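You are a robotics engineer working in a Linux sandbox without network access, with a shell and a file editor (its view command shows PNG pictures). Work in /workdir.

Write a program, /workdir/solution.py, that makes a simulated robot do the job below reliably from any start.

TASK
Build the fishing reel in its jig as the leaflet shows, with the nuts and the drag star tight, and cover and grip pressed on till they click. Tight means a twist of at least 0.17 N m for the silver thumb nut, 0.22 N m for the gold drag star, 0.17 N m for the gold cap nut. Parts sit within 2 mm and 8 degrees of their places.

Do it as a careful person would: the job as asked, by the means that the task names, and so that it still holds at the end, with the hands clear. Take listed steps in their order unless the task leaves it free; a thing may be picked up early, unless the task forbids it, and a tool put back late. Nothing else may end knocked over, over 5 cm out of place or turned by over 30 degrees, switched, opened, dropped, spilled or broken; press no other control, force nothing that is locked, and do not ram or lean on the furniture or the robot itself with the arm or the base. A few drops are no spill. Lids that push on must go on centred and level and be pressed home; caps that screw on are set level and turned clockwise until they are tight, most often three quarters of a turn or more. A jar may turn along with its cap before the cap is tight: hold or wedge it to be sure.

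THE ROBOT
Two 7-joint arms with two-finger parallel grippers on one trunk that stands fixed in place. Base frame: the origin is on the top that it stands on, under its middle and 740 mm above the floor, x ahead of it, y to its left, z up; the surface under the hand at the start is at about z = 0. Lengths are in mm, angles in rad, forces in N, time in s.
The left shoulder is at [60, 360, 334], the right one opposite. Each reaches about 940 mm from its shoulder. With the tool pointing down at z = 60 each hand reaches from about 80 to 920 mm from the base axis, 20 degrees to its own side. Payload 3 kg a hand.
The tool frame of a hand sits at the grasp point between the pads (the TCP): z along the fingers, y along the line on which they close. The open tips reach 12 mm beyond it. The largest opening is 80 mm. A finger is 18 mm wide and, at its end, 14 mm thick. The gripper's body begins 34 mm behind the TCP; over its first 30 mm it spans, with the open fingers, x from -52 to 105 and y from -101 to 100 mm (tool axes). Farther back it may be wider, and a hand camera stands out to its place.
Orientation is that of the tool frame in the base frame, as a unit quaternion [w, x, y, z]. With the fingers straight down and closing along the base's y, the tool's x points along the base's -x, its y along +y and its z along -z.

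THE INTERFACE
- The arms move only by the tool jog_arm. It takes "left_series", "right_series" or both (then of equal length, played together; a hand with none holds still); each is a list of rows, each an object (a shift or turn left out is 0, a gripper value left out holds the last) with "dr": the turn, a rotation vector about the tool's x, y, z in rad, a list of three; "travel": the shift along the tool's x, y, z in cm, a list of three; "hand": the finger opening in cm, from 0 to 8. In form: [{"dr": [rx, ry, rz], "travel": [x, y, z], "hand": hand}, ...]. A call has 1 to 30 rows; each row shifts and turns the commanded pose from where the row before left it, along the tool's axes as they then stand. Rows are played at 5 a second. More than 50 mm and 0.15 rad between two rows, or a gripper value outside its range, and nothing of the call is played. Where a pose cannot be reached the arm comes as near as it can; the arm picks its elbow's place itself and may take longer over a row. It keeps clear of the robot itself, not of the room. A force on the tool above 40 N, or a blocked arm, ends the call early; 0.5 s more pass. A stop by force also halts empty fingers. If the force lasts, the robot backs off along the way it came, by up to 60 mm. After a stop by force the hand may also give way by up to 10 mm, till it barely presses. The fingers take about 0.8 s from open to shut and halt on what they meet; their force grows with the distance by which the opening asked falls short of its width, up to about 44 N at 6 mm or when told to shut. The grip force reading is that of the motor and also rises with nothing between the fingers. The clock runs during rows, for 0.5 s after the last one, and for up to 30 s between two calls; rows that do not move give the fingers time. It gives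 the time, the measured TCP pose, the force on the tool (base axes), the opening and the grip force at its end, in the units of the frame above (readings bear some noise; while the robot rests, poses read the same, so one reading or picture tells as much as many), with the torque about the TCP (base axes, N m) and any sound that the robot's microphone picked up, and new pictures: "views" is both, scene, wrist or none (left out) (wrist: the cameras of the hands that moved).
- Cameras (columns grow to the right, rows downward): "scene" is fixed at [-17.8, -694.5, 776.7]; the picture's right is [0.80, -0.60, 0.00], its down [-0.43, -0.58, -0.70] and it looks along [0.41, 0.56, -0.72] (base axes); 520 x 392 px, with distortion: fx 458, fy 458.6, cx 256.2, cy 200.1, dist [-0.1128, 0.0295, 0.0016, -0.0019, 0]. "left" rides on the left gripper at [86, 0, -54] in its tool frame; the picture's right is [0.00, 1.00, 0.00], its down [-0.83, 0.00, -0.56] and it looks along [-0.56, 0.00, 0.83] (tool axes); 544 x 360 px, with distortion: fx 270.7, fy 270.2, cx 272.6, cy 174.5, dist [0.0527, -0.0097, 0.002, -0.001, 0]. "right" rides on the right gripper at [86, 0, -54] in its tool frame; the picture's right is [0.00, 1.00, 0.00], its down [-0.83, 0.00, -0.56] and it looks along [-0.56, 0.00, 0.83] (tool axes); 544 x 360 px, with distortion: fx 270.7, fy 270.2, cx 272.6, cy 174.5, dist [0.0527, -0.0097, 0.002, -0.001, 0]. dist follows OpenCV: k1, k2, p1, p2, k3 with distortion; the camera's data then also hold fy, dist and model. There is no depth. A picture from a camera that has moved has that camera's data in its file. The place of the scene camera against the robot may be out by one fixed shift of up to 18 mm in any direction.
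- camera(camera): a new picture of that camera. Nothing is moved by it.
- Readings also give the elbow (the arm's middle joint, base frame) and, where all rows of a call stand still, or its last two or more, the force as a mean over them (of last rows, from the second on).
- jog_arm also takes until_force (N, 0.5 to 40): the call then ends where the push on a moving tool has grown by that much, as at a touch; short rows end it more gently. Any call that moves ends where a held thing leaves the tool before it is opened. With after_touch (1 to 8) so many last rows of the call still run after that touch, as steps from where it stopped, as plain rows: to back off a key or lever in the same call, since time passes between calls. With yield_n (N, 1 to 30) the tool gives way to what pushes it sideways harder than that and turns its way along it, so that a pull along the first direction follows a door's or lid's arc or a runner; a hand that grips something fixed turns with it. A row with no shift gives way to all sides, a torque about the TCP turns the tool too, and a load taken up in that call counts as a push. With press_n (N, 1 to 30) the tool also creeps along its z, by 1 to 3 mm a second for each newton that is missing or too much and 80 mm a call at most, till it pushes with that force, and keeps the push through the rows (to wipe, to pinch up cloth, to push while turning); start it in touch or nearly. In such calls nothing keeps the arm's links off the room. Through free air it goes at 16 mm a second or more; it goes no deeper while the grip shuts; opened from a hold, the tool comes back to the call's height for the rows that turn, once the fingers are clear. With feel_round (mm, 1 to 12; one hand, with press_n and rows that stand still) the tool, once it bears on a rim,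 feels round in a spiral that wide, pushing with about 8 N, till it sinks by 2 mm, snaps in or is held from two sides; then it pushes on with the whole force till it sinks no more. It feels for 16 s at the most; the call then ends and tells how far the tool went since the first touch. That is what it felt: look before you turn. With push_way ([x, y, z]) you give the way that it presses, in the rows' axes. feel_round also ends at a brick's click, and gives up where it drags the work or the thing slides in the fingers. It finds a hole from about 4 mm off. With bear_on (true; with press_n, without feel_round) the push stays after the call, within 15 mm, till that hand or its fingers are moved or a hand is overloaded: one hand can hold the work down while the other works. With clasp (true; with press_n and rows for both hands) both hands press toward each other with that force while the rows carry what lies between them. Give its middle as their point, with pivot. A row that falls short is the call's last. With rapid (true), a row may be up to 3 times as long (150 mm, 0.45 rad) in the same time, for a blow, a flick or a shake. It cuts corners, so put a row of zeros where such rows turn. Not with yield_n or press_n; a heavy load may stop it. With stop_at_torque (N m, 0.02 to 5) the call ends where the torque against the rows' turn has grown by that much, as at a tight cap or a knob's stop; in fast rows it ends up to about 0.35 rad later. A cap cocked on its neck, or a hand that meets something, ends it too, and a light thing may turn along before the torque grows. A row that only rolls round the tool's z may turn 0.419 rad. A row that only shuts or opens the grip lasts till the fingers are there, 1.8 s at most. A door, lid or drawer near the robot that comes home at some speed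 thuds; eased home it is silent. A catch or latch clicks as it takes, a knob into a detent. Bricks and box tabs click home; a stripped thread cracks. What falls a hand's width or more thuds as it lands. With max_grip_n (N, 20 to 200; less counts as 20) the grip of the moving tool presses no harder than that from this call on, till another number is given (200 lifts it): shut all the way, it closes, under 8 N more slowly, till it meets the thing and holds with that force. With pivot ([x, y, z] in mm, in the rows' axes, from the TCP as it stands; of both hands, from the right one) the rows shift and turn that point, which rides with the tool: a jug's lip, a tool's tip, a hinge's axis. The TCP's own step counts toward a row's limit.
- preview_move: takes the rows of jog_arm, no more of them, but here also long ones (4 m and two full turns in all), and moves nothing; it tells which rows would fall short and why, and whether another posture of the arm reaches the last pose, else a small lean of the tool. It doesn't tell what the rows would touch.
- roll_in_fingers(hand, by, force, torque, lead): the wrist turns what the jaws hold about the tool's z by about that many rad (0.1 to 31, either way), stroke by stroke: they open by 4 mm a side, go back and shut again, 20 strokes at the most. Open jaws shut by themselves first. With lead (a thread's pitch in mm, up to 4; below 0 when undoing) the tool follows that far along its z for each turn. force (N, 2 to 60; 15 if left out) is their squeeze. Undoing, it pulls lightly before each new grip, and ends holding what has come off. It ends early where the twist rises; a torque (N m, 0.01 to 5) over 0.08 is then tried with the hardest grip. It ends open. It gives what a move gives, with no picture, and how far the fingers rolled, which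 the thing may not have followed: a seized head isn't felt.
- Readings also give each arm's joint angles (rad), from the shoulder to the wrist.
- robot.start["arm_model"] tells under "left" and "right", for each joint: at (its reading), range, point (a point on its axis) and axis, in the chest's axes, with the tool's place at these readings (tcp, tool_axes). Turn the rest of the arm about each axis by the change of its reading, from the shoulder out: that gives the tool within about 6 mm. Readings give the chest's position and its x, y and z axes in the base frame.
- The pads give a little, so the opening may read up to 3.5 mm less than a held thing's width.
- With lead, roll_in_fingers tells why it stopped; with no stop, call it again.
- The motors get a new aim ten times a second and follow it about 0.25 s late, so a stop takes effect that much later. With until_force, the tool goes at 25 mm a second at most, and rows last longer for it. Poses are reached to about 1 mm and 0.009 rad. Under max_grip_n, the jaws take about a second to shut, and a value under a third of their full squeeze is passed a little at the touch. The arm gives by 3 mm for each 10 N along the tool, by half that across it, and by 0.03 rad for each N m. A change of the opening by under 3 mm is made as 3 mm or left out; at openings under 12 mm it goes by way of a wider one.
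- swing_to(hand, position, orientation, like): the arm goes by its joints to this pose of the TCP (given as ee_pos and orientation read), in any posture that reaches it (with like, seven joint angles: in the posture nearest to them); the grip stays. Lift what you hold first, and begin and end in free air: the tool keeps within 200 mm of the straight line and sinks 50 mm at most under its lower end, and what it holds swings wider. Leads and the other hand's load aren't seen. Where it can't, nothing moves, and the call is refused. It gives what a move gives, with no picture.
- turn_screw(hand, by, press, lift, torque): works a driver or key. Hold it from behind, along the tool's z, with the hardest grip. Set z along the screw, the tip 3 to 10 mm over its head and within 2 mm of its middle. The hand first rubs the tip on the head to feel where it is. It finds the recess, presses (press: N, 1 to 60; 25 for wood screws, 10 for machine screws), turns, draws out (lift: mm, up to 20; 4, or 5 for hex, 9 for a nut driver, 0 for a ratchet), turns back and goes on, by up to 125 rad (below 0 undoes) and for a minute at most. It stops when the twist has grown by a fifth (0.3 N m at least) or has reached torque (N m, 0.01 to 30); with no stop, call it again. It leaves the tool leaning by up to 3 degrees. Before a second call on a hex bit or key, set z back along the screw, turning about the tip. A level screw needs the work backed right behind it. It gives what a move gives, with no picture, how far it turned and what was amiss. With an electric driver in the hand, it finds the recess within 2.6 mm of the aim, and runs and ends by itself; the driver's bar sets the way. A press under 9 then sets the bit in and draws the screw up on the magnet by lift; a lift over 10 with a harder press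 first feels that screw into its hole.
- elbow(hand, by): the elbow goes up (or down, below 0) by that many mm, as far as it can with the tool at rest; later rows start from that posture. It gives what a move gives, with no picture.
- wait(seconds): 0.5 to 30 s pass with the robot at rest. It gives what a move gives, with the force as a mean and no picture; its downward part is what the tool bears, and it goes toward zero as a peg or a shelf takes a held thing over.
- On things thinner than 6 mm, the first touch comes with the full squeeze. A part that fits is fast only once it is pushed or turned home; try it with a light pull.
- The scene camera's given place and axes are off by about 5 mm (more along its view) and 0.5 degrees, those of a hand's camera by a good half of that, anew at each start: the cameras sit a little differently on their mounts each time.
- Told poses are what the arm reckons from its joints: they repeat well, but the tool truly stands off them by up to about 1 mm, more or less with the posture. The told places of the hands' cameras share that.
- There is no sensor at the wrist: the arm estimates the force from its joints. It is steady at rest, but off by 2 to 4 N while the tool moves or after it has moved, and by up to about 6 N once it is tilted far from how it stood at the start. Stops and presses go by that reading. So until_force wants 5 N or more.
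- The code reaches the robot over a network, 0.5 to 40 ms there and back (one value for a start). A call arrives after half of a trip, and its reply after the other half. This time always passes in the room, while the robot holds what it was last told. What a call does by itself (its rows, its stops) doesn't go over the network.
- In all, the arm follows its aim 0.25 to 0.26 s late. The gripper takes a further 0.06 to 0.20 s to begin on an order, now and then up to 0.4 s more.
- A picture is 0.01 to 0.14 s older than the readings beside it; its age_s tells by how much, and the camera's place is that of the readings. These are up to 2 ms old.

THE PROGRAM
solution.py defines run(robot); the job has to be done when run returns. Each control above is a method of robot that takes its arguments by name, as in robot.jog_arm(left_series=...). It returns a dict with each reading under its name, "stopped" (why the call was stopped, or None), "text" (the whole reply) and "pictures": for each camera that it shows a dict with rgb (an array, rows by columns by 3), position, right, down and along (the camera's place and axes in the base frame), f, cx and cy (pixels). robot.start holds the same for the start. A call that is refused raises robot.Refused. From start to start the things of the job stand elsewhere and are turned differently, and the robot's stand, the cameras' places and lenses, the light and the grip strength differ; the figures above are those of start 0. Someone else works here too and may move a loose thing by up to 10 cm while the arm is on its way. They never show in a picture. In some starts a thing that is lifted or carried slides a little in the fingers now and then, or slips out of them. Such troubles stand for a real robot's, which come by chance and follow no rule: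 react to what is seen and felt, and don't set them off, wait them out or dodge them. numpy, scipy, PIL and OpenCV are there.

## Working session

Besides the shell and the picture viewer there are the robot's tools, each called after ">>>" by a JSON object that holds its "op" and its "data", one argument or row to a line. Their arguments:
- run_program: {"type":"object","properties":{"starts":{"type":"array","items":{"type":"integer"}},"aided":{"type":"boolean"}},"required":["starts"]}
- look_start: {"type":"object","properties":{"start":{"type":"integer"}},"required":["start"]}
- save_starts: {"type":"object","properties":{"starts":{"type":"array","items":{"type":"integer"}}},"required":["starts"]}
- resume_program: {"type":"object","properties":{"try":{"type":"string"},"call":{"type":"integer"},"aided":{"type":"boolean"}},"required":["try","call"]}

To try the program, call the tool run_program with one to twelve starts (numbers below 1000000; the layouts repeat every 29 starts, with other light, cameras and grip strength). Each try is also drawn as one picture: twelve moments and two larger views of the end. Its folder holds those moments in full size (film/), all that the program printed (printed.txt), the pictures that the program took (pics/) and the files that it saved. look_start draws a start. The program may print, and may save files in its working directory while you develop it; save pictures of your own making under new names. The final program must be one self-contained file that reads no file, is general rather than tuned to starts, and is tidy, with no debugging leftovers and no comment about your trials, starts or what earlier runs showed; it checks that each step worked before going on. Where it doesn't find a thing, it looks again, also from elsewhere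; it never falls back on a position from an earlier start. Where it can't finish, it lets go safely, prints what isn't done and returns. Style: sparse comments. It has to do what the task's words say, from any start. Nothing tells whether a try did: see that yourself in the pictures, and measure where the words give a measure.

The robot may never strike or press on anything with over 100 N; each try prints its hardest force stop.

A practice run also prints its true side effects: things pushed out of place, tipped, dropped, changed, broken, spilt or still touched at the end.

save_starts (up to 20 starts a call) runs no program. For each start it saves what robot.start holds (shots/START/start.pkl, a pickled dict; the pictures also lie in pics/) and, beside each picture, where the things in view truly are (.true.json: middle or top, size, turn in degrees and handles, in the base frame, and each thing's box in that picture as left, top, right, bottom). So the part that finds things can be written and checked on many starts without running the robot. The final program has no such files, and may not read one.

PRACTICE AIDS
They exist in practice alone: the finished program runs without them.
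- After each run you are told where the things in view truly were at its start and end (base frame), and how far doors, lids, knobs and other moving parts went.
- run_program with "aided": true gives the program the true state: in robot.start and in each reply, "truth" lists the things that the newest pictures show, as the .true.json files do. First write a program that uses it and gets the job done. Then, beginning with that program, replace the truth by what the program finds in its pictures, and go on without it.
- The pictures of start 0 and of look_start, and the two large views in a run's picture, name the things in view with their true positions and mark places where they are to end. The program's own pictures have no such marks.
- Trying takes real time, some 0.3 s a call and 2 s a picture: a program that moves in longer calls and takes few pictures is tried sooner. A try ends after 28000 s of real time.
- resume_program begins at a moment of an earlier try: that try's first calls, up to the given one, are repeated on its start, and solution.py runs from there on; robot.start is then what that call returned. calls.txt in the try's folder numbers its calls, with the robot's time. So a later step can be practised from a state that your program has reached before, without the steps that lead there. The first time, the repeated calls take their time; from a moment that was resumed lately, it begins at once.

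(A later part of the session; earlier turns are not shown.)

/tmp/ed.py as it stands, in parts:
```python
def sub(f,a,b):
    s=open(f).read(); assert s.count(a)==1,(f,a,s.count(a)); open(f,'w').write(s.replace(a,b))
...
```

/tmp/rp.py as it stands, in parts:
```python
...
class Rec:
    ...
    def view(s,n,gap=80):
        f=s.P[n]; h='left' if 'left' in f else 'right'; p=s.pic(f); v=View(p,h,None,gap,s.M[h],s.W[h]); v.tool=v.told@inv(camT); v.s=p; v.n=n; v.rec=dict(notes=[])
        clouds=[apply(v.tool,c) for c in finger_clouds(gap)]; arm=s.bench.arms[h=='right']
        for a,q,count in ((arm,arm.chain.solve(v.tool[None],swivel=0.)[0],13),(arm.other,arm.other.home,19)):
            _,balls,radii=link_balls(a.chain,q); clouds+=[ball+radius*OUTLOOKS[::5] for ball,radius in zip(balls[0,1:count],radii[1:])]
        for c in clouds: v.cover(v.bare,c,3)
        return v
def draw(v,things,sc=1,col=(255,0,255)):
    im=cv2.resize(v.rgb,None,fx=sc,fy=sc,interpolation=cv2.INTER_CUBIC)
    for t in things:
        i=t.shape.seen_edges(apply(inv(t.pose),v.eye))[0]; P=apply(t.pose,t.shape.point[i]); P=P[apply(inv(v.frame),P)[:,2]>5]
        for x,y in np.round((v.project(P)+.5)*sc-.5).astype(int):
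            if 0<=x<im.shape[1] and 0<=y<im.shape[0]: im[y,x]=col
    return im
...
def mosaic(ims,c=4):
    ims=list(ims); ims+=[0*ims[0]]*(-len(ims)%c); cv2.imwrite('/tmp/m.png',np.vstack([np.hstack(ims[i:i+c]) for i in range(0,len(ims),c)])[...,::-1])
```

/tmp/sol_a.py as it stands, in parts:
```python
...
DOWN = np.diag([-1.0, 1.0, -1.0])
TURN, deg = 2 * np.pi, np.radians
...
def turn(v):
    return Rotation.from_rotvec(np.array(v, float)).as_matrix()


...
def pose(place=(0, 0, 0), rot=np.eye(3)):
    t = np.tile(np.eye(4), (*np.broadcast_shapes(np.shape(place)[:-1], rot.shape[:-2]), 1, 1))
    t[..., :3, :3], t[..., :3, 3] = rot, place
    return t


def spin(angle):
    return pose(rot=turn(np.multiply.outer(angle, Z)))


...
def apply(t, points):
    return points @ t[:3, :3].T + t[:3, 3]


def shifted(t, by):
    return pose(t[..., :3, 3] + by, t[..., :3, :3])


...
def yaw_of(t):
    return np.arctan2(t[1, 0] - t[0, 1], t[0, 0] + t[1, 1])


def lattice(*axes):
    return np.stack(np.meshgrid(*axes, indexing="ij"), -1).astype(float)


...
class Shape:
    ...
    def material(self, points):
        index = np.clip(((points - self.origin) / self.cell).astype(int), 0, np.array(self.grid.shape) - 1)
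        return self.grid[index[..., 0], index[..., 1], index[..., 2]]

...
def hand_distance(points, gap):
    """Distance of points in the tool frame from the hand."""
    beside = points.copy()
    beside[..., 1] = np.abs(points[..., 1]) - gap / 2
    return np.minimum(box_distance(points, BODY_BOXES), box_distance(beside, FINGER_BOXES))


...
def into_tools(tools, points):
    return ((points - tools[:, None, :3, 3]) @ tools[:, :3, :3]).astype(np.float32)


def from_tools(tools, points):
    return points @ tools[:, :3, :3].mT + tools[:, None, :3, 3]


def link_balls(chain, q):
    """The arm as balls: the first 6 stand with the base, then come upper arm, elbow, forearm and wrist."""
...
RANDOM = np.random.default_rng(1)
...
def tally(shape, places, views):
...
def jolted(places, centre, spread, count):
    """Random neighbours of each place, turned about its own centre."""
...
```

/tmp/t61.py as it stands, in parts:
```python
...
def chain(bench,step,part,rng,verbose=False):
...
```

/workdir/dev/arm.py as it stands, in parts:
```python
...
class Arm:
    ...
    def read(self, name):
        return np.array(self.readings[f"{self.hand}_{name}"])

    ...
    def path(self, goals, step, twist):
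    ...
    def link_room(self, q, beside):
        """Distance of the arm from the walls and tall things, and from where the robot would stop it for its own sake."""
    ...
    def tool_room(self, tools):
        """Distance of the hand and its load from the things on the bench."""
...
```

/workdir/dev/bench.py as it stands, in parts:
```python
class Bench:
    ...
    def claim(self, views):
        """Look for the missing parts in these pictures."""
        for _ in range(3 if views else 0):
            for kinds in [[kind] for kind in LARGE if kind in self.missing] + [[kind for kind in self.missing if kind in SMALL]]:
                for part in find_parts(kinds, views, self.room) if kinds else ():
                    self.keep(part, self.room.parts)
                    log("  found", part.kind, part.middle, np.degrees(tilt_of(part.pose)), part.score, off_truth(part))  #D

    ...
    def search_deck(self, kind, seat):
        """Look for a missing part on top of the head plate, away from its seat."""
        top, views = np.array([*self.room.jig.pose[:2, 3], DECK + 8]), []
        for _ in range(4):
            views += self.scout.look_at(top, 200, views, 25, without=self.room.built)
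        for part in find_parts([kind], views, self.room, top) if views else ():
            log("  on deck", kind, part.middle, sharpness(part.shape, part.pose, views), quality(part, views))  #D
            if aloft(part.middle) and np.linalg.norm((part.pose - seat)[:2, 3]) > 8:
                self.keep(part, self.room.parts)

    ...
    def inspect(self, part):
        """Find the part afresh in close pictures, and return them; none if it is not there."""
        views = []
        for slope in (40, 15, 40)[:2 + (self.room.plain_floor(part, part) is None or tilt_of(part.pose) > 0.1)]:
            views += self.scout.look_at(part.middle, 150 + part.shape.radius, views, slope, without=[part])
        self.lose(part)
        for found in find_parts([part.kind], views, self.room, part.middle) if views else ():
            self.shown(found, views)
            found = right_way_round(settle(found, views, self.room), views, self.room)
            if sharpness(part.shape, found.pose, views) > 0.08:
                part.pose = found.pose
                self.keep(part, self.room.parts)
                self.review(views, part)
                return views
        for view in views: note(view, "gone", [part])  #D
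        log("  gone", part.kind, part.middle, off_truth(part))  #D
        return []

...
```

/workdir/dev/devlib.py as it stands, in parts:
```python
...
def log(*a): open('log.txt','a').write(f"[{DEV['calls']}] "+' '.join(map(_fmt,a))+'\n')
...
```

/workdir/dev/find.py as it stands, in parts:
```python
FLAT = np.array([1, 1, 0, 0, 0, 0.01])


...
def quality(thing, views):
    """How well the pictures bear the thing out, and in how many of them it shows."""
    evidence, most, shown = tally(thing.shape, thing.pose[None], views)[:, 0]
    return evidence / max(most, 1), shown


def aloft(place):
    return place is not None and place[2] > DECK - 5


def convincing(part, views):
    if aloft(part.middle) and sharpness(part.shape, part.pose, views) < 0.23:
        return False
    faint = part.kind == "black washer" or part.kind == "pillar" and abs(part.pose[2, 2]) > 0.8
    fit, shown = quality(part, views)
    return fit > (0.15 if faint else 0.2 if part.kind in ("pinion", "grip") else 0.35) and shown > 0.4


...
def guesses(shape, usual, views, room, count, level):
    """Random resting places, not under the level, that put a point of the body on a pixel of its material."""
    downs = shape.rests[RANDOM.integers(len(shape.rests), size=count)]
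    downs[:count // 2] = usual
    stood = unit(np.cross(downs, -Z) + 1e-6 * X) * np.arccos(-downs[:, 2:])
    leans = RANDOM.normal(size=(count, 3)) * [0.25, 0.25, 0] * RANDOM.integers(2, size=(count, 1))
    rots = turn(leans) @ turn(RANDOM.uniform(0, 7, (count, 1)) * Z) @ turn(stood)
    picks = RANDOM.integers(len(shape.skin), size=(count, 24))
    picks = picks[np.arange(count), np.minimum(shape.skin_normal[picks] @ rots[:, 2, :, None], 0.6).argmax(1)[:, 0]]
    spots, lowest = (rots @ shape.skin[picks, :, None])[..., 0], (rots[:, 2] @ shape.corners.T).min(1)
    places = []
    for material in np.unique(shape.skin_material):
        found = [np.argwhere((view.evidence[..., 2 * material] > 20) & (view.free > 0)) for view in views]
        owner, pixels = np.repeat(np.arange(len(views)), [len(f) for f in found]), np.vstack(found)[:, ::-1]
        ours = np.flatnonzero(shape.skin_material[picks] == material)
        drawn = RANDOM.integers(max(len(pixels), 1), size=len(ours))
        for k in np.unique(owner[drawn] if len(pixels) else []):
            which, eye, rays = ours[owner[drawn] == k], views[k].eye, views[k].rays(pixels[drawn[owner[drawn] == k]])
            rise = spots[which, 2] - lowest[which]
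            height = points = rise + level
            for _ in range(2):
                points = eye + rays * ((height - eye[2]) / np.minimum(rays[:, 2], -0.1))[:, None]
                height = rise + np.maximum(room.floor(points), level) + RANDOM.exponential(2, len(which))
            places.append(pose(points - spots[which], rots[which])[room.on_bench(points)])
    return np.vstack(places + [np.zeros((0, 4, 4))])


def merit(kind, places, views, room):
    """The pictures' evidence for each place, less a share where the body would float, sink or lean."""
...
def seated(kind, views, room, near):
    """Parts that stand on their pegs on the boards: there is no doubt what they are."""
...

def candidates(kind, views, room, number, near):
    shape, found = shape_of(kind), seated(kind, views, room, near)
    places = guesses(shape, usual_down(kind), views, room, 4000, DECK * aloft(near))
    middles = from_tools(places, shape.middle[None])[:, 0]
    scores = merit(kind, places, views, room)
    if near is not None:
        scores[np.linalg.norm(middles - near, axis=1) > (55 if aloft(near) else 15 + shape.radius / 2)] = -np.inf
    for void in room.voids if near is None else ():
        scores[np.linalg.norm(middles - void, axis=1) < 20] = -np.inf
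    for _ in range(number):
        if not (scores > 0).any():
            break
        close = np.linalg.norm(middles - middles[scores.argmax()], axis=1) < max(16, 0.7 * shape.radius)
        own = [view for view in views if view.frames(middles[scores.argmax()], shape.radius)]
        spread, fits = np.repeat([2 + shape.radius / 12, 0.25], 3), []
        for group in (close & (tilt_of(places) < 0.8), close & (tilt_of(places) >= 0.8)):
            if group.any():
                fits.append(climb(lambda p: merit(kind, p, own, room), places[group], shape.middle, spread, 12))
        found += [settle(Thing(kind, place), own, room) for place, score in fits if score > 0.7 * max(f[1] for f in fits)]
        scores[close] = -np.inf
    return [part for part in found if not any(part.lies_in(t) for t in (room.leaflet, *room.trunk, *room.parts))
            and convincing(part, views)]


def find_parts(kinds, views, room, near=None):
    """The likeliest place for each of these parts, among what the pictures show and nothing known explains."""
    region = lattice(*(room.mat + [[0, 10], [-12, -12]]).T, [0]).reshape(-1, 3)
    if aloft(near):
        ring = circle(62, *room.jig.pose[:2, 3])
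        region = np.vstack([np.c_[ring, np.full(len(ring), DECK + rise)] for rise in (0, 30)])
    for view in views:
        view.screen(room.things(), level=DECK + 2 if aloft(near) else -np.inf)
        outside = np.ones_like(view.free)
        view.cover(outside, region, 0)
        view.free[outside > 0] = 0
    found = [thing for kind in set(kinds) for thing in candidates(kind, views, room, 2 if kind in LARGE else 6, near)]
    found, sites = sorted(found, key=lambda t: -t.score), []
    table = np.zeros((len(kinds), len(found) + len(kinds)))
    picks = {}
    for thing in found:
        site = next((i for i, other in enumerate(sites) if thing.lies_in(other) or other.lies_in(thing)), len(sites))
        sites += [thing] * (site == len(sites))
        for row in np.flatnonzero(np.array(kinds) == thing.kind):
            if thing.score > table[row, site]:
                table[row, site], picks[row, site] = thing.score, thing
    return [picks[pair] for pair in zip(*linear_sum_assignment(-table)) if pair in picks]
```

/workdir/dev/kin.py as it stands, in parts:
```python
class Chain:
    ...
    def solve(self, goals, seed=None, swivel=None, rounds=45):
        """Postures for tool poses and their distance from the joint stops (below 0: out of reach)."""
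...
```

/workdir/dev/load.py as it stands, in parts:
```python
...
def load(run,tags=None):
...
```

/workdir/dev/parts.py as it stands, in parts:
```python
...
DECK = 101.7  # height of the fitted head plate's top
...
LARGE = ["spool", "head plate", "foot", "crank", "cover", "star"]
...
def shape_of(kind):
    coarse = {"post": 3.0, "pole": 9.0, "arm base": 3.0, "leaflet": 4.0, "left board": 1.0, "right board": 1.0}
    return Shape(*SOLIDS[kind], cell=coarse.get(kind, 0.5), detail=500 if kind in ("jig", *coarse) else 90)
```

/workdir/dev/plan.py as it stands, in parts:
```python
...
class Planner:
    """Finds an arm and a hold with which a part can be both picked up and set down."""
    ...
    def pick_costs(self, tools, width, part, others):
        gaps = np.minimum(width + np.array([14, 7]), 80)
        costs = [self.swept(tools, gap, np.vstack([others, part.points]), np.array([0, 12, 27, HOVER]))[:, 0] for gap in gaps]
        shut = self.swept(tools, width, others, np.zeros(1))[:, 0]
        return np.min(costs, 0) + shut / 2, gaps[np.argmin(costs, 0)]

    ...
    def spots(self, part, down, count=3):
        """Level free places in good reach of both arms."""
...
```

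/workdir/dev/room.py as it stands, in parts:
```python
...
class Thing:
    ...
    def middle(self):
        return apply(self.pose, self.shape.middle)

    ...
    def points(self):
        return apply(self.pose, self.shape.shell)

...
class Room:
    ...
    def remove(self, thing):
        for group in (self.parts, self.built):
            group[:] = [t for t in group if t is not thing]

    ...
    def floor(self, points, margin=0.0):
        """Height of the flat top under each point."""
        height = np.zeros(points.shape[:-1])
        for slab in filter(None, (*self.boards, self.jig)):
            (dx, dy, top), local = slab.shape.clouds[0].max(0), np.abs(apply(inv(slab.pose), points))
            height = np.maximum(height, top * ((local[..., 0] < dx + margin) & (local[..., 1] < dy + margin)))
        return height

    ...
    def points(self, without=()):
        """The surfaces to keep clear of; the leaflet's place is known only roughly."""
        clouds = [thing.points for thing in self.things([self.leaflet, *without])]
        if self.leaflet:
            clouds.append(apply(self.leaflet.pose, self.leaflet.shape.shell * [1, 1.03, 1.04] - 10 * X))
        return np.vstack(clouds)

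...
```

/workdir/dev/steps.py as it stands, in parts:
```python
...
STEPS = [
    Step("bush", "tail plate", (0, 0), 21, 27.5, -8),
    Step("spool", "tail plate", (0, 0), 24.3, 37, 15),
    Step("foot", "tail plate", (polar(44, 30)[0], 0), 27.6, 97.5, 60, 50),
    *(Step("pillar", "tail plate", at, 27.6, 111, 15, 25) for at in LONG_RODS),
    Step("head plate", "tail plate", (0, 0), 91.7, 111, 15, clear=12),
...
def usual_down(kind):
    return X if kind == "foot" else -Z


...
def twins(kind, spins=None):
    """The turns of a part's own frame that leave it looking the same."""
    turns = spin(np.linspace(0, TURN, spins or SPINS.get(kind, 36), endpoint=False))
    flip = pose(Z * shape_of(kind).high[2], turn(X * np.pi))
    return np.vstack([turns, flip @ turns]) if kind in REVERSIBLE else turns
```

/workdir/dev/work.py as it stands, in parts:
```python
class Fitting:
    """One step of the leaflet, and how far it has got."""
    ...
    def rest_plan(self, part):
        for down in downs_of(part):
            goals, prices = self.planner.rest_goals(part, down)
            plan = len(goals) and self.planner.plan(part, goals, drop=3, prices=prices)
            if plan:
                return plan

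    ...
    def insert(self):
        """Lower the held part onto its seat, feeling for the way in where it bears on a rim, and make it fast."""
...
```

View /tmp/m.png

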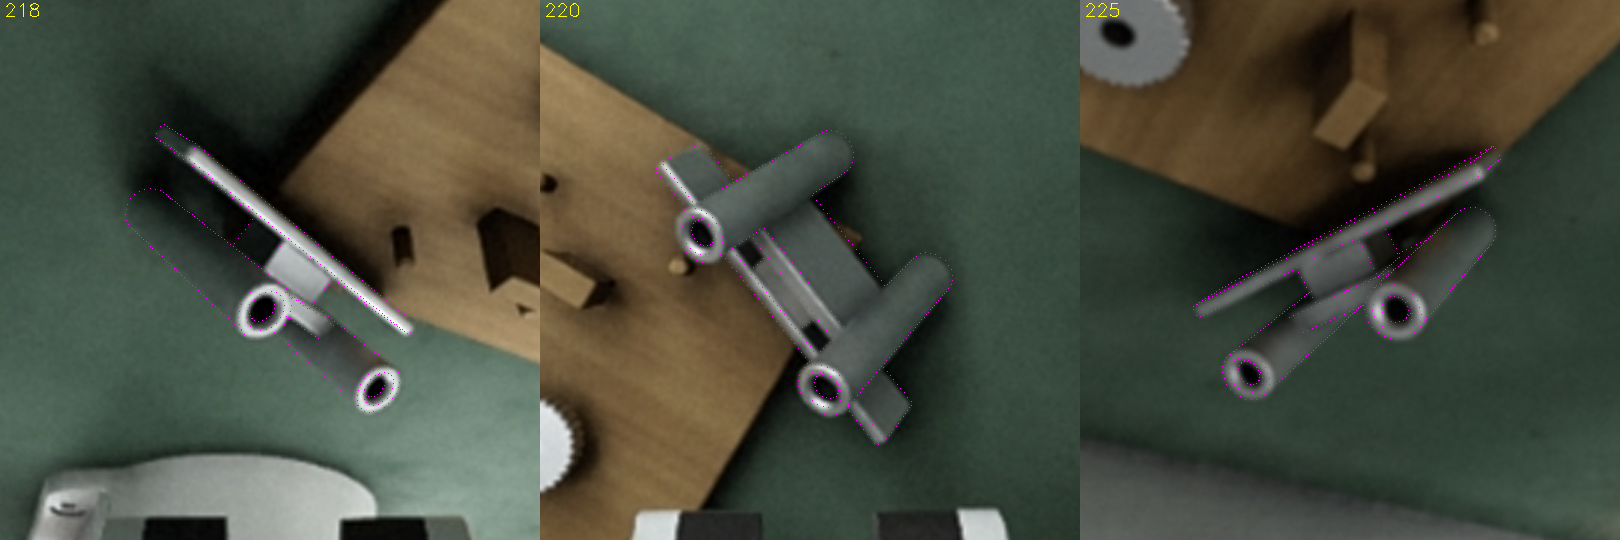

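```bash
cd /workdir/dev; cat > /tmp/e4.py <<'E'
import sys; sys.path.insert(0,'/tmp')
from ed import *
sub('find.py','''    leans = RANDOM.normal(size=(count, 3)) * [0.25, 0.25, 0] * RANDOM.integers(2, size=(count, 1))
''','''    leans = RANDOM.normal(size=(count, 3)) * [1, 1, 0] * RANDOM.choice([0, 0.25], (count, 1))
    leans[TRIALS:] = RANDOM.normal(size=(count - TRIALS, 3)) * [0.5, 0.5, 0]
''')
sub('find.py','''    downs[:count // 2] = usual
''','''    downs[::2] = usual
''')
sub('find.py','''FLAT = np.array([1, 1, 0, 0, 0, 0.01])
''','''FLAT, TRIALS = np.array([1, 1, 0, 0, 0, 0.01]), 4000
''')
sub('find.py','''    """Random resting places, not under the level, that put a point of the body on a pixel of its material."""''','''    """Random resting places that put a point of the body on a pixel of its material; any extra ones lean more."""''')
sub('find.py','''def candidates(kind, views, room, number, near):
    shape, found = shape_of(kind), seated(kind, views, room, near)
    places = guesses(shape, usual_down(kind), views, room, 4000, DECK * aloft(near))
''','''def candidates(kind, views, room, near, effort, known):
    shape, found = shape_of(kind), seated(kind, views, room, near)
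    places = np.vstack([guesses(shape, usual_down(kind), views, room, effort * TRIALS, DECK * aloft(near)), *known])
''')
sub('find.py','''    for _ in range(number):
''','''    for _ in range(1 + min(effort, 3) if kind in LARGE else 6):
''')
sub('find.py','''def find_parts(kinds, views, room, near=None):''','''def find_parts(kinds, views, room, near=None, effort=1, known=()):''')
sub('find.py','''candidates(kind, views, room, 2 if kind in LARGE else 6, near)]''','''candidates(kind, views, room, near, effort, known)]''')
sub('find.py','''0.2 if part.kind in ("pinion", "grip") else 0.35)''','''{"pinion": 0.2, "grip": 0.2, "foot": 0.27}.get(part.kind, 0.35))''')
sub('bench.py','''        for _ in range(3 if views else 0):
''','''        for effort in (1, 3, 9) if views else ():
''')
sub('bench.py','''find_parts(kinds, views, self.room) if kinds else ():''','''find_parts(kinds, views, self.room, effort=effort) if kinds else ():''')
sub('bench.py','''self.room, part.middle) if views else ():''','''self.room, part.middle, known=[part.pose[None]]) if views else ():''')
sub('bench.py','''self.room, top) if views else ():''','''self.room, top, 3) if views else ():''')
E
python3 /tmp/e4.py; ./build.sh devlib devrun; cat > /tmp/t130.py <<'E'
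exec(open('/tmp/rp.py').read())
R=Rec('040_start26'); room=R.room; foot=np.array([272,460,25.]); sh=shape_of('foot'); T=pickle.load(open('/tmp/foot26.pkl','rb'))
for a,b,out in((217,226,1),(226,235,1),(40,92,0),(92,144,0)):
    room.parts=[Thing(k,p) for k,p in pickle.load(open('/tmp/p26.pkl','rb')) if k not in(('foot','bush','spool') if out else ())]
    ws=[R.view(n) for n in R.C if a<n<b]
    for e in (1,3,9):
        t0=time.process_time(); r=[find_parts(['foot'],ws,room,effort=e) for _ in range(6)]
        print(a,e,[(round(np.linalg.norm(p[0].middle-foot)),round(quality(p[0],ws)[0],2)) if p else None for p in r],round((time.process_time()-t0)/6,1),flush=True)
E
cat > /tmp/t131.py <<'E'
exec(open('/tmp/rp.py').read())
R=Rec('040_start24'); room=R.room; bench=R.bench;  print(room.jig.pose[:3,3],room.mat,[b.pose[:3,3] for b in room.boards])
open('log.txt','w')
if not os.path.exists('/tmp/p24.pkl'):
    bench.claim([R.view(n) for n in R.C[14:37]]); log('missing',bench.missing)
    pickle.dump([(p.kind,p.pose) for p in room.parts],open('/tmp/p24.pkl','wb'))
print(open('log.txt').read())
nut=np.array([160,259,7.])
mosaic([draw(R.view(n,31),[room.jig,*room.trunk[2:]]) for n in R.C[-6:]],3)
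E
(python3 /tmp/t130.py > /tmp/a.txt 2>&1 & python3 /tmp/t131.py > /tmp/b.txt 2>&1; wait); cat /tmp/a.txt /tmp/b.txt; cat kin.py; sed -n 12,65p hand.py; grep -n '"arm base"\|"post"\|"pole"' -A1 parts.py
```

```text
217 1 [None, None, None, None, None, None] 0.5
217 3 [None, (161, 0.33), None, None, None, None] 0.9
217 9 [None, (161, 0.32), None, None, None, None] 2.4
226 1 [None, None, None, None, None, None] 0.3
226 3 [None, None, None, None, None, None] 0.7
226 9 [None, None, None, None, None, None] 2.2
40 1 [None, None, None, None, None, None] 1.1
40 3 [None, None, None, None, None, None] 2.3
40 9 [(1, 0.42), (1, 0.35), (1, 0.35), (1, 0.4), None, None] 8.0
92 1 [None, None, None, None, None, None] 0.9
92 3 [None, None, None, None, None, None] 1.7
92 9 [None, None, None, None, None, None] 5.2
0.4256866082920237
0.36693247408942126
[235.03 150.42  -0.  ] [[   0.   -449.58]
 [ 646.03  702.42]] [array([304.39, 412.95,  -0.  ]), array([ 305.59, -117.03,    0.  ])]
[0]   found spool (463.48 502.30 46.11) 0.00 2928.70 -
[0]   found head plate (321.37 287.63 47.20) 0.00 3131.01 -
[0]   found foot (363.96 614.63 13.59) 90.00 1859.46 -
[0]   found crank (158.31 -216.92 15.23) 4.05 1024.41 -
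[0]   found cover (368.86 175.74 12.63) 0.00 757.63 -
[0]   found star (500.17 -193.52 6.02) 0.00 687.90 -
[0]   found bush (155.55 515.38 8.05) 0.00 328.10 -
[0]   found gear (182.11 -39.98 11.26) 17.06 502.41 -
[0]   found cap (236.24 -144.34 17.07) 0.00 397.55 -
[0]   found pillar (234.18 409.32 42.07) 0.00 1103.19 -
[0]   found pillar (234.50 354.17 42.08) 0.00 1164.14 -
[0]   found nut (180.23 454.44 7.34) 0.00 389.64 -
[0]   found nut (160.38 257.88 6.94) 0.00 176.62 -
[0]   found pinion (156.97 8.57 6.05) 0.00 96.28 -
[0]   found steel washer (300.53 -60.54 19.68) 0.00 1446.41 -
[0]   found sleeve (137.10 101.04 8.65) 0.00 382.60 -
[0]   found black washer (300.14 9.53 19.23) 0.00 1199.13 -
[0]   found black washer (300.53 -130.48 19.26) 0.00 1170.93 -
[0]   found grip (288.82 -319.27 15.79) 0.00 387.61 -
[0] missing ()

class Chain:
    """Kinematics of one arm, for batches of postures."""

    def __init__(self, model, chest_pos, chest_axes):
        axes = np.array(chest_axes, float)
        self.at = np.array(model["at"])
        self.low, self.high = np.array(model["range"]).T
        self.point = np.array(model["point"]) @ axes + chest_pos
        self.axis = unit(np.array(model["axis"]) @ axes)
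        self.tool = pose(np.array(model["tcp"]) @ axes + chest_pos, (np.array(model["tool_axes"]) @ axes).T)

    def forward(self, q):
        """Tool poses, and the place and axis of each joint."""
        q = np.atleast_2d(q)
        rot, shift = np.tile(np.eye(3), (len(q), 1, 1)), np.zeros((len(q), 3))
        points, axes = [], []
        for j in range(7):
            points.append(rot @ self.point[j] + shift)
            axes.append(rot @ self.axis[j])
            k, a = skew(self.axis[j]), (q[:, j] - self.at[j])[:, None, None]
            rot = rot @ (np.eye(3) + np.sin(a) * k + (1 - np.cos(a)) * (k @ k))
            shift = points[-1] - rot @ self.point[j]
        tool = np.tile(np.eye(4), (len(q), 1, 1))
        tool[:, :3, :3] = rot @ self.tool[:3, :3]
        tool[:, :3, 3] = rot @ self.tool[:3, 3] + shift
        return tool, np.stack(points, 1), np.stack(axes, 1)

    def slack(self, q):
        return np.minimum(q - self.low, self.high - q)

    def rolled(self, q, angles):
        """Postures with the hand turned about its own z, and the wrist's distance from its stops."""
        q = q + np.outer(angles, np.eye(7)[6]) * np.sign(self.axis[6] @ self.tool[:3, 2])
        return q, self.slack(q)[:, 6]

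    def solve(self, goals, seed=None, swivel=None, rounds=45):
        """Postures for tool poses and their distance from the joint stops (below 0: out of reach)."""
        goals = np.reshape(goals, (-1, 4, 4))
        q = self.guess(goals, swivel) if seed is None else np.array(np.broadcast_to(seed, (len(goals), 7)))
        for i in range(rounds):
            tool, points, axes = self.forward(q)
            miss = np.hstack([(goals[:, :3, 3] - tool[:, :3, 3]) / 300, rotvec(goals[:, :3, :3] @ tool[:, :3, :3].mT)])
            jac = np.concatenate([np.cross(axes, tool[:, None, :3, 3] - points) / 300, axes], 2).mT
            ease = np.clip(self.slack(q) / 0.25, 0.02, 1)[:, :, None]
            inverse = ease * jac.mT @ np.linalg.inv(jac @ (ease * jac.mT) + 1e-4 * np.eye(6))
            wish = np.zeros_like(q)
            if i < rounds - 6:
                wish = 0.5 * (np.exp((self.low - q) / 0.2) - np.exp((q - self.high) / 0.2))
                if swivel is not None:
                    wish[:, 2] += 0.3 * (swivel - q[:, 2])
            step = wish + (inverse @ (miss - (jac @ wish[..., None])[..., 0])[..., None])[..., 0]
            step /= np.maximum(1, np.abs(step).max(1, keepdims=True) / 0.35)
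            q = np.clip(q + step, self.low, self.high)
        return q, np.where(np.linalg.norm(miss, axis=1) < 0.002, self.slack(q).min(1), -1)

    def guess(self, goals, swivel):
        reach = goals[:, :3, 3] - 200 * goals[:, :3, 2] - self.point[0]
        q = np.tile([0, -0.2, 0, 2.3, 0, 1.1, 0.0], (len(goals), 1))
        q[:, 0] = np.arctan2(reach[:, 1], np.maximum(reach[:, 0], 30)) * self.axis[0, 2] - 0.8 * swivel
        q[:, 2] = swivel
        tool, _, axes = self.forward(q)
        x, want = tool[:, :3, 0], goals[:, :3, 0]
        roll = np.arctan2((np.cross(x, want) * axes[:, 6]).sum(1), (x * want).sum(1))
        middle = (self.low[6] + self.high[6]) / 2
        q[:, 6] = np.clip(middle + wrap(roll - middle), self.low[6] + 0.1, self.high[6] - 0.1)
        return q
def box_distance(points, boxes):
    least = np.full(points.shape[:-1], np.inf, np.float32)
    for middle, half, pitch in boxes:
        x, y, z = (points[..., i] - np.float32(middle[i]) for i in range(3))
        if pitch:
            c, s = np.float32([np.cos(pitch), np.sin(pitch)])
            x, z = c * x - s * z, s * x + c * z
        x, y, z = (np.abs(v) - np.float32(h) for v, h in zip((x, y, z), half))
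        outside = np.sqrt(np.maximum(x, 0) ** 2 + np.maximum(y, 0) ** 2 + np.maximum(z, 0) ** 2)
        least = np.minimum(least, outside + np.minimum(np.maximum(np.maximum(x, y), z), 0))
    return least


def hand_distance(points, gap):
    """Distance of points in the tool frame from the hand."""
    beside = points.copy()
    beside[..., 1] = np.abs(points[..., 1]) - gap / 2
    return np.minimum(box_distance(points, BODY_BOXES), box_distance(beside, FINGER_BOXES))


def finger_clouds(gap):
    return [(CORNERS * half + middle + Y * gap / 2) * [1, side, 1] for middle, half, _ in FINGER_BOXES for side in (1, -1)]


def into_tools(tools, points):
    return ((points - tools[:, None, :3, 3]) @ tools[:, :3, :3]).astype(np.float32)


def from_tools(tools, points):
    return points @ tools[:, :3, :3].mT + tools[:, None, :3, 3]


def link_balls(chain, q):
    """The arm as balls: the first 6 stand with the base, then come upper arm, elbow, forearm and wrist."""
    tool, p, a = chain.forward(q)
    shoulder, elbow, wrist = p[:, 0], p[:, 3], p[:, 4]
    foot, bend = shoulder * [1, 1, 0], wrist + unit(a[:, 4]) * ((elbow - wrist) * a[:, 4]).sum(1, keepdims=True)
    balls = [(foot + [-10, 0, 30], 88), (foot + Z * 100, 75), (foot + Z * 175, 62), (foot + Z * 250, 68),
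             (shoulder + 65 * a[:, 1], 66), (shoulder - 65 * a[:, 1], 66)]
    balls += [(shoulder + t * (p[:, 2] - shoulder), 64) for t in (0.35, 0.6, 0.85)]
    balls += [(elbow + s * a[:, 3], 62) for s in (-50, 50)]
    balls += [(wrist + t * (bend - wrist) - s * np.sign(shoulder[:, 1:2]) * a[:, 5], radius)
              for t, s, radius in ((0.9, 0, 60), (0.7, 0, 60), (0.5, 30, 70), (0.27, 65, 58), (0, 78, 58), (0, 5, 56))]
    balls += [(tool[:, :3, 3] - d * tool[:, :3, 2], 48) for d in (185, 240)]
    return tool, np.stack([b[0] for b in balls], 1), np.array([b[1] for b in balls], float)


def view_poses(target, distances, slopes, headings):
    """Tool poses whose camera looks at the target, sloping from the vertical."""
    tools = []
    for distance, slope, heading in product(distances, slopes, headings):
        rot = turn(Z * deg(heading)) @ turn(Y * (np.arcsin(-CAMERA_AXIS[0]) - deg(slope))) @ DOWN
        tools.append(pose(target - rot @ (CAMERA + distance * CAMERA_AXIS), rot))
    return np.array(tools)
55:    "post": [rod(BLACK, 51, 0, 75), prism(BLACK, oblong(112, 60, 20), 75, 108), prism(BLACK, oblong(90, 64, -55), 100, 250)],
56:    "pole": [prism(BLACK, oblong(170, 110, -115), 250, 950)],
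57:    "arm base": [prism(OTHER, hull(circle(72), oblong(26, 192, -8), oblong(2, 136, -140)), 0, 27),
58-                 prism(OTHER, hull(circle(66), oblong(40, 160, -30), oblong(2, 130, -140)), 27, 80)],
--
71:    coarse = {"post": 3.0, "pole": 9.0, "arm base": 3.0, "leaflet": 4.0, "left board": 1.0, "right board": 1.0}
72-    return Shape(*SOLIDS[kind], cell=coarse.get(kind, 0.5), detail=500 if kind in ("jig", *coarse) else 90)
```

View /tmp/m.png

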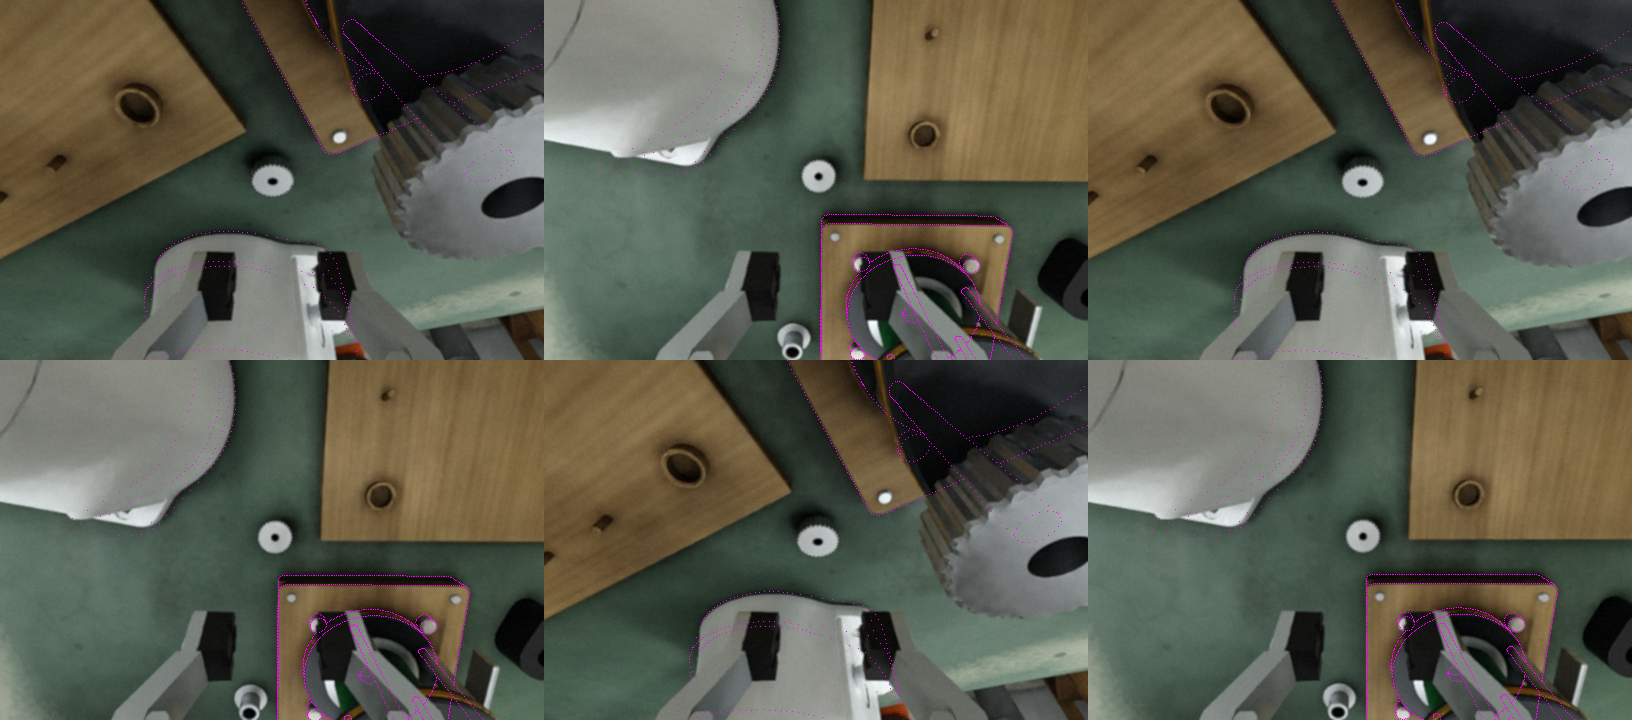

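```bash
cd /workdir/dev; cat > /tmp/t132.py <<'E'
exec(open('/tmp/rp.py').read())
R=Rec('040_start24'); room=R.room; bench=R.bench
room.parts=[Thing(k,p) for k,p in pickle.load(open('/tmp/p24.pkl','rb'))]
def build(room,step):
    for sp in STEPS[:step]:
        host=next(t for t in room.built if t.kind==sp.host); p=[p for p in room.parts if p.kind==sp.kind][:1]
        for x in p: room.remove(x)
        at=apply(host.pose,np.array([*sp.at,0])); room.built.append(Thing('frame' if sp.kind=='head plate' else sp.kind,pose([*at[:2],sp.seat])@spin(yaw_of(host.pose))))
build(room,7); nut=next(p for p in room.parts if p.kind=='nut'); print(nut.middle); arm=bench.arms[1]; pl=Planner(bench.arms,room)
if __name__=='__main__':
  others=room.points([nut]); others=others[np.linalg.norm(others-nut.middle,axis=1)<260]
  far=link_balls(arm.other.chain,arm.other.home); 
  for side in (0,8,-8,15,-15):
    G=lattice(np.arange(0,360,5),np.arange(-45,46,5),[-6,0,6],[15,20]).reshape(-1,4)
    T=nut.pose@spin(deg(G[:,0]))@pose(Z*9,turn(Y*deg(G[:,1:2]))@turn(X*deg(side)))@pose(G[:,2:3]*X+(G[:,3:]-9)*Z,DOWN)
    d=(hand_distance(into_tools(T,far[1][0]),32)-far[2]).min(1); k=d>5; G,T,d=G[k],T[k],d[k]
    c=pl.pick_costs(T,25,nut,others)[0]; k=np.isfinite(c); G,T,d,c=G[k],T[k],d[k],c[k]
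    best=np.full(len(T),-99.)
    for sw in (0,.6,-.6):
        q,s=arm.chain.solve(T,swivel=sw); best=np.maximum(best,np.where(s>.04,arm.link_room(q,arm.other.home),-99))
    print('side',side,len(T),[(best>x).sum() for x in (2,-5,-12)])
    for i in np.argsort(-best)[:4]: print('  ',G[i],np.degrees(np.arctan2(T[i,1,0],T[i,0,0])).round(),d[i].round(1),c[i].round(1),best[i].round(1))
E
cat > /tmp/t133.py <<'E'
exec(open('/tmp/rp.py').read())
R=Rec('040_start26'); room=R.room; foot=np.array([272,460,25.]); sh=shape_of('foot'); T=pickle.load(open('/tmp/foot26.pkl','rb'))
def err(P): return np.min([np.linalg.norm(from_tools(P@tw,sh.corners[::10])-apply(T,sh.corners[::10]),axis=2).mean(1) for tw in twins('foot')],0)
def hope(P,vs,h):
    ev,most,shown=tally(sh,P,vs); c=from_tools(P,sh.corners[::max(1,len(sh.corners)//30)]); gap=(c[...,2]-room.floor(c,-3)).min(1)
    return (ev+(h-0.03*np.maximum(-gap-1,0)-0.01*np.maximum(gap-1,0))*most)/(shown+0.7)
def breed(score,P,centre,spread,N,kids,rounds):
    s=score(P)
    for n,sc in zip(np.geomspace(N,N/8,rounds).astype(int),np.geomspace(1,0.4,rounds)):
        b=np.argsort(-s)[:n]; fresh=jolted(P[b],centre,spread*sc,kids); fs=score(fresh)
        P=np.concatenate([P[b,None],fresh.reshape(len(b),kids,4,4)],1); s=np.c_[s[b],fs.reshape(len(b),kids)]
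        P,s=P[np.arange(len(b)),s.argmax(1)],s.max(1)
    return P,s
for a,b,out in((217,226,1),(226,235,1),(92,144,0)):
    room.parts=[Thing(k,p) for k,p in pickle.load(open('/tmp/p26.pkl','rb')) if k not in(('foot','bush','spool') if out else ())]
    ws=[R.view(n) for n in R.C if a<n<b]; find_parts(['cap'],ws,room)
    P=guesses(sh,X,ws,room,12000,0); e=err(P); print(a,len(P),(np.linalg.norm(from_tools(P,sh.middle[None])[:,0]-foot,axis=1)<50).sum(),np.sort(e)[:5],merit('foot',P[np.argsort(e)[:5]],ws,room))
    for h in (0,0.3,0.6):
        t0=time.process_time(); r=[]
        for _ in range(5):
            Q,s=breed(lambda p:hope(p,ws,h),guesses(sh,X,ws,room,12000,0),sh.middle,np.repeat([2+sh.radius/12,0.25],3),300,12,8); r.append((round(err(Q)[s.argmax()]),int((err(Q)<5).sum())))
        print('  h',h,r,round((time.process_time()-t0)/5,1),flush=True)
E
(python3 /tmp/t132.py > /tmp/a.txt 2>&1 & python3 /tmp/t133.py > /tmp/b.txt 2>&1; wait); cat /tmp/a.txt /tmp/b.txt
```

```text
[160.38 257.88   6.94]
side 0 62 [0, 3, 19]
   [355. -10.   0.  20.] -22.0 25.5 0.0 -2.7
   [355. -10.   0.  15.] -22.0 22.9 1.1 -3.1
   [  0. -10.   6.  20.] -17.0 21.0 0.0 -4.9
   [ 5. -5.  0. 20.] -12.0 20.8 0.2 -5.2
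side 8 37 [1, 11, 21]
   [350. -15.   0.  20.] -27.0 28.9 5.0 2.9
   [350. -10.  -6.  20.] -27.0 27.9 2.0 1.9
   [355. -15.   0.  20.] -22.0 27.7 1.9 1.7
   [355. -20.   6.  20.] -22.0 26.9 2.6 0.9
side -8 51 [0, 5, 20]
   [ 5. -5.  0. 20.] -12.0 26.2 0.6 0.2
   [  0. -10.   6.  20.] -17.0 26.1 1.0 0.1
   [ 0. -5.  0. 20.] -17.0 24.4 1.3 -1.6
   [295. -10.  -6.  20.] -82.0 22.8 3.2 -3.2
side 15 0 [0, 0, 0]
side -15 0 [0, 0, 0]
217 12000 2798 [14.75 16.17 16.54 16.63 17.42] [ -954.41  -959.93 -1160.   -1078.12 -1194.81]
  h 0 [(178, 0), (198, 0), (7, 0), (192, 0), (188, 0)] 2.1
  h 0.3 [(12, 0), (8, 0), (4, 1), (11, 0), (2, 1)] 1.9
  h 0.6 [(2, 3), (8, 0), (5, 3), (3, 4), (3, 1)] 1.3
226 12000 9430 [12.93 14.57 14.63 15.46 16.09] [-1026.78 -1796.1   -932.63 -1035.57 -1182.52]
  h 0 [(2, 3), (3, 4), (4, 1), (6, 2), (2, 5)] 1.1
  h 0.3 [(3, 4), (3, 4), (1, 7), (3, 7), (2, 5)] 1.7
  h 0.6 [(1, 7), (2, 8), (1, 9), (2, 5), (4, 11)] 1.4
92 11509 5993 [ 5.07  9.8  14.99 15.51 15.66] [ -290.02  -695.34  -684.33 -1300.16 -1226.35]
  h 0 [(6, 0), (2, 1), (3, 1), (8, 0), (5, 0)] 3.8
  h 0.3 [(3, 3), (5, 7), (5, 3), (5, 2), (4, 4)] 2.9
  h 0.6 [(3, 8), (4, 6), (3, 7), (4, 6), (2, 5)] 3.1
```

```bash
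cd /workdir/dev; cat > /tmp/t134.py <<'E'
exec(open('/tmp/t132.py').read().split("if __name__")[0])
others=room.points([nut]); print(arm.other.home, link_balls(arm.other.chain,arm.other.home)[1][0].round())
def parts(arm,q,beside):
    tools, balls, radii = link_balls(arm.chain, q); moving,size=balls[:,6:],radii[6:]
    far_tool, far, far_radii = link_balls(arm.other.chain, beside); far=far[0]
    a=(np.linalg.norm(moving[:, :, None] - far, axis=3) - size[:, None] - far_radii)[0]-15; b=(hand_distance(into_tools(tools, far), arm.gap) - far_radii - 26)[0]
    return round(a.min(),1),np.add(np.unravel_index(a.argmin(),a.shape),[6,0]),round(b.min(),1),b.argmin()
for g in ([355,-10,0,20],[355,-8,0,15],[0,-8,0,15],[5,-8,0,15],[355,-15,0,20],[295,-8,-6,20]):
    T=nut.pose@spin(deg(g[0]))@pose(Z*9,turn(Y*deg(g[1])))@pose(g[2]*X+(g[3]-9)*Z,DOWN)
    print(g,pl.pick_costs(T[None],25,nut,others))
    for r in (0,20,45,80,120,160):
        q,s=arm.chain.solve(shifted(T,Z*r),swivel=0.); print('   ',r,s,arm.link_room(q,arm.other.home),parts(arm,q,arm.other.home),arm.tool_room(shifted(T,Z*r)[None]))
for d in (0,7,14):
    for a in bench.arms: a.daring=d
    print(d,pl.spots(nut,-Z)); f=Fitting(STEPS[7],bench)
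    for a in bench.arms: a.daring=d
    print(f.rest_plan(nut))
E
python3 /tmp/t134.py; grep -h refused /workdir/runs/0[23]*/trace.txt | cut -d: -f2- | sed 's/[0-9.]\+/N/g' | sort | uniq -c | sort -rn | head
```

```text
[160.38 257.88   6.94]
[-0.   -0.7   0.    1.83  0.    2.01 -0.  ] [[  50.  360.   30.]
 [  60.  360.  100.]
 [  60.  360.  175.]
 [  60.  360.  250.]
 [  60.  425.  334.]
 [  60.  295.  334.]
 [ -11.  360.  419.]
 [ -62.  360.  479.]
 [-113.  360.  540.]
 [ -80.  310.  629.]
 [ -80.  410.  629.]
 [ -81.  360.  720.]
 [ -11.  360.  753.]
 [  58.  330.  785.]
 [ 138.  295.  823.]
 [ 232.  282.  867.]
 [ 232.  355.  867.]
 [ 320.  360.  845.]
 [ 320.  360.  900.]]
[355, -10, 0, 20] (array([0.]), array([39]))
    0 [1.01] [-2.73] (-2.7, array([15,  5]), -0.5, 0) [6.16]
    20 [1.05] [-14.37] (-14.4, array([15,  5]), -3.0, 1) [6.1]
    45 [1.11] [-25.67] (-25.7, array([15,  5]), -1.5, 1) [6.1]
    80 [1.09] [-33.5] (-33.5, array([15,  5]), 10.3, 1) [20.]
    120 [1.09] [-29.1] (-29.1, array([15,  5]), 3.1, 5) [20.]
    160 [1.1] [-12.04] (-12.0, array([15,  5]), -3.9, 5) [20.]
[355, -8, 0, 15] (array([0.72]), array([39]))
    0 [0.99] [-5.4] (4.1, array([15,  5]), -5.4, 0) [1.52]
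    20 [1.04] [-8.33] (-8.3, array([15,  5]), -5.0, 1) [6.15]
    45 [1.09] [-21.] (-21.0, array([15,  5]), -5.1, 1) [6.42]
    80 [1.1] [-31.4] (-31.4, array([15,  5]), 5.0, 1) [20.]
    120 [1.09] [-30.26] (-30.3, array([15,  5]), -2.7, 5) [20.]
    160 [1.1] [-15.75] (-15.8, array([15,  5]), -9.0, 5) [20.]
[0, -8, 0, 15] (array([0.72]), array([39]))
    0 [0.99] [-5.05] (2.3, array([15,  5]), -5.0, 0) [1.52]
    20 [1.04] [-10.29] (-10.3, array([15,  5]), -4.3, 1) [8.]
    45 [1.09] [-23.06] (-23.1, array([15,  5]), -4.5, 1) [12.65]
    80 [1.11] [-33.47] (-33.5, array([15,  5]), 5.6, 1) [20.]
    120 [1.1] [-32.04] (-32.0, array([15,  5]), -2.9, 5) [20.]
    160 [1.11] [-17.05] (-17.1, array([15,  5]), -9.2, 5) [20.]
[5, -8, 0, 15] (array([inf]), array([39]))
    0 [0.99] [-4.19] (0.5, array([15,  5]), -4.2, 0) [-0.66]
    20 [1.03] [-12.13] (-12.1, array([15,  5]), -3.1, 1) [0.97]
    45 [1.09] [-25.01] (-25.0, array([15,  5]), -3.3, 1) [5.93]
    80 [1.12] [-35.46] (-35.5, array([15,  5]), 5.6, 3) [20.]
    120 [1.11] [-33.78] (-33.8, array([15,  5]), -3.8, 5) [20.]
    160 [1.12] [-18.34] (-18.3, array([15,  5]), -10.1, 5) [20.]
[355, -15, 0, 20] (array([inf]), array([39]))
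    0 [1.] [-10.12] (-10.1, array([15,  5]), 4.6, 1) [-7.07]
    20 [1.05] [-20.91] (-20.9, array([15,  5]), 2.1, 1) [-1.89]
    45 [1.1] [-30.74] (-30.7, array([15,  5]), 4.3, 1) [4.58]
    80 [1.09] [-35.83] (-35.8, array([15,  5]), 16.6, 1) [20.]
    120 [1.08] [-28.11] (-28.1, array([15,  5]), 17.3, 2) [20.]
    160 [1.09] [-8.64] (-8.6, array([15,  5]), 8.1, 5) [20.]
[295, -8, -6, 20] (array([inf]), array([39]))
    0 [0.89] [-0.41] (23.6, array([18,  5]), -0.4, 0) [-4.36]
    20 [0.92] [2.13] (14.6, array([18,  5]), 2.1, 1) [-7.02]
    45 [0.96] [2.95] (6.5, array([18,  5]), 3.0, 1) [-2.29]
    80 [0.98] [-22.19] (2.6, array([18,  5]), -22.2, 5) [13.83]
    120 [0.97] [-50.39] (-2.1, array([17,  5]), -50.4, 5) [18.81]
    160 [0.98] [-58.35] (0.5, array([17,  5]), -58.4, 5) [20.]
0 [[ 390.    -89.58   10.  ]
 [ 360.     75.42    0.  ]
 [ 480.   -104.58    0.  ]]
None
7 [[ 390.    -89.58   10.  ]
 [ 360.     75.42    0.  ]
 [ 480.   -104.58    0.  ]]
None
14 [[ 390.    -89.58   10.  ]
 [ 360.     75.42    0.  ]
 [ 480.   -104.58    0.  ]]
None
    107  it found no way there; nothing moved
      1  row N steps farther than a row can; nothing moved
```

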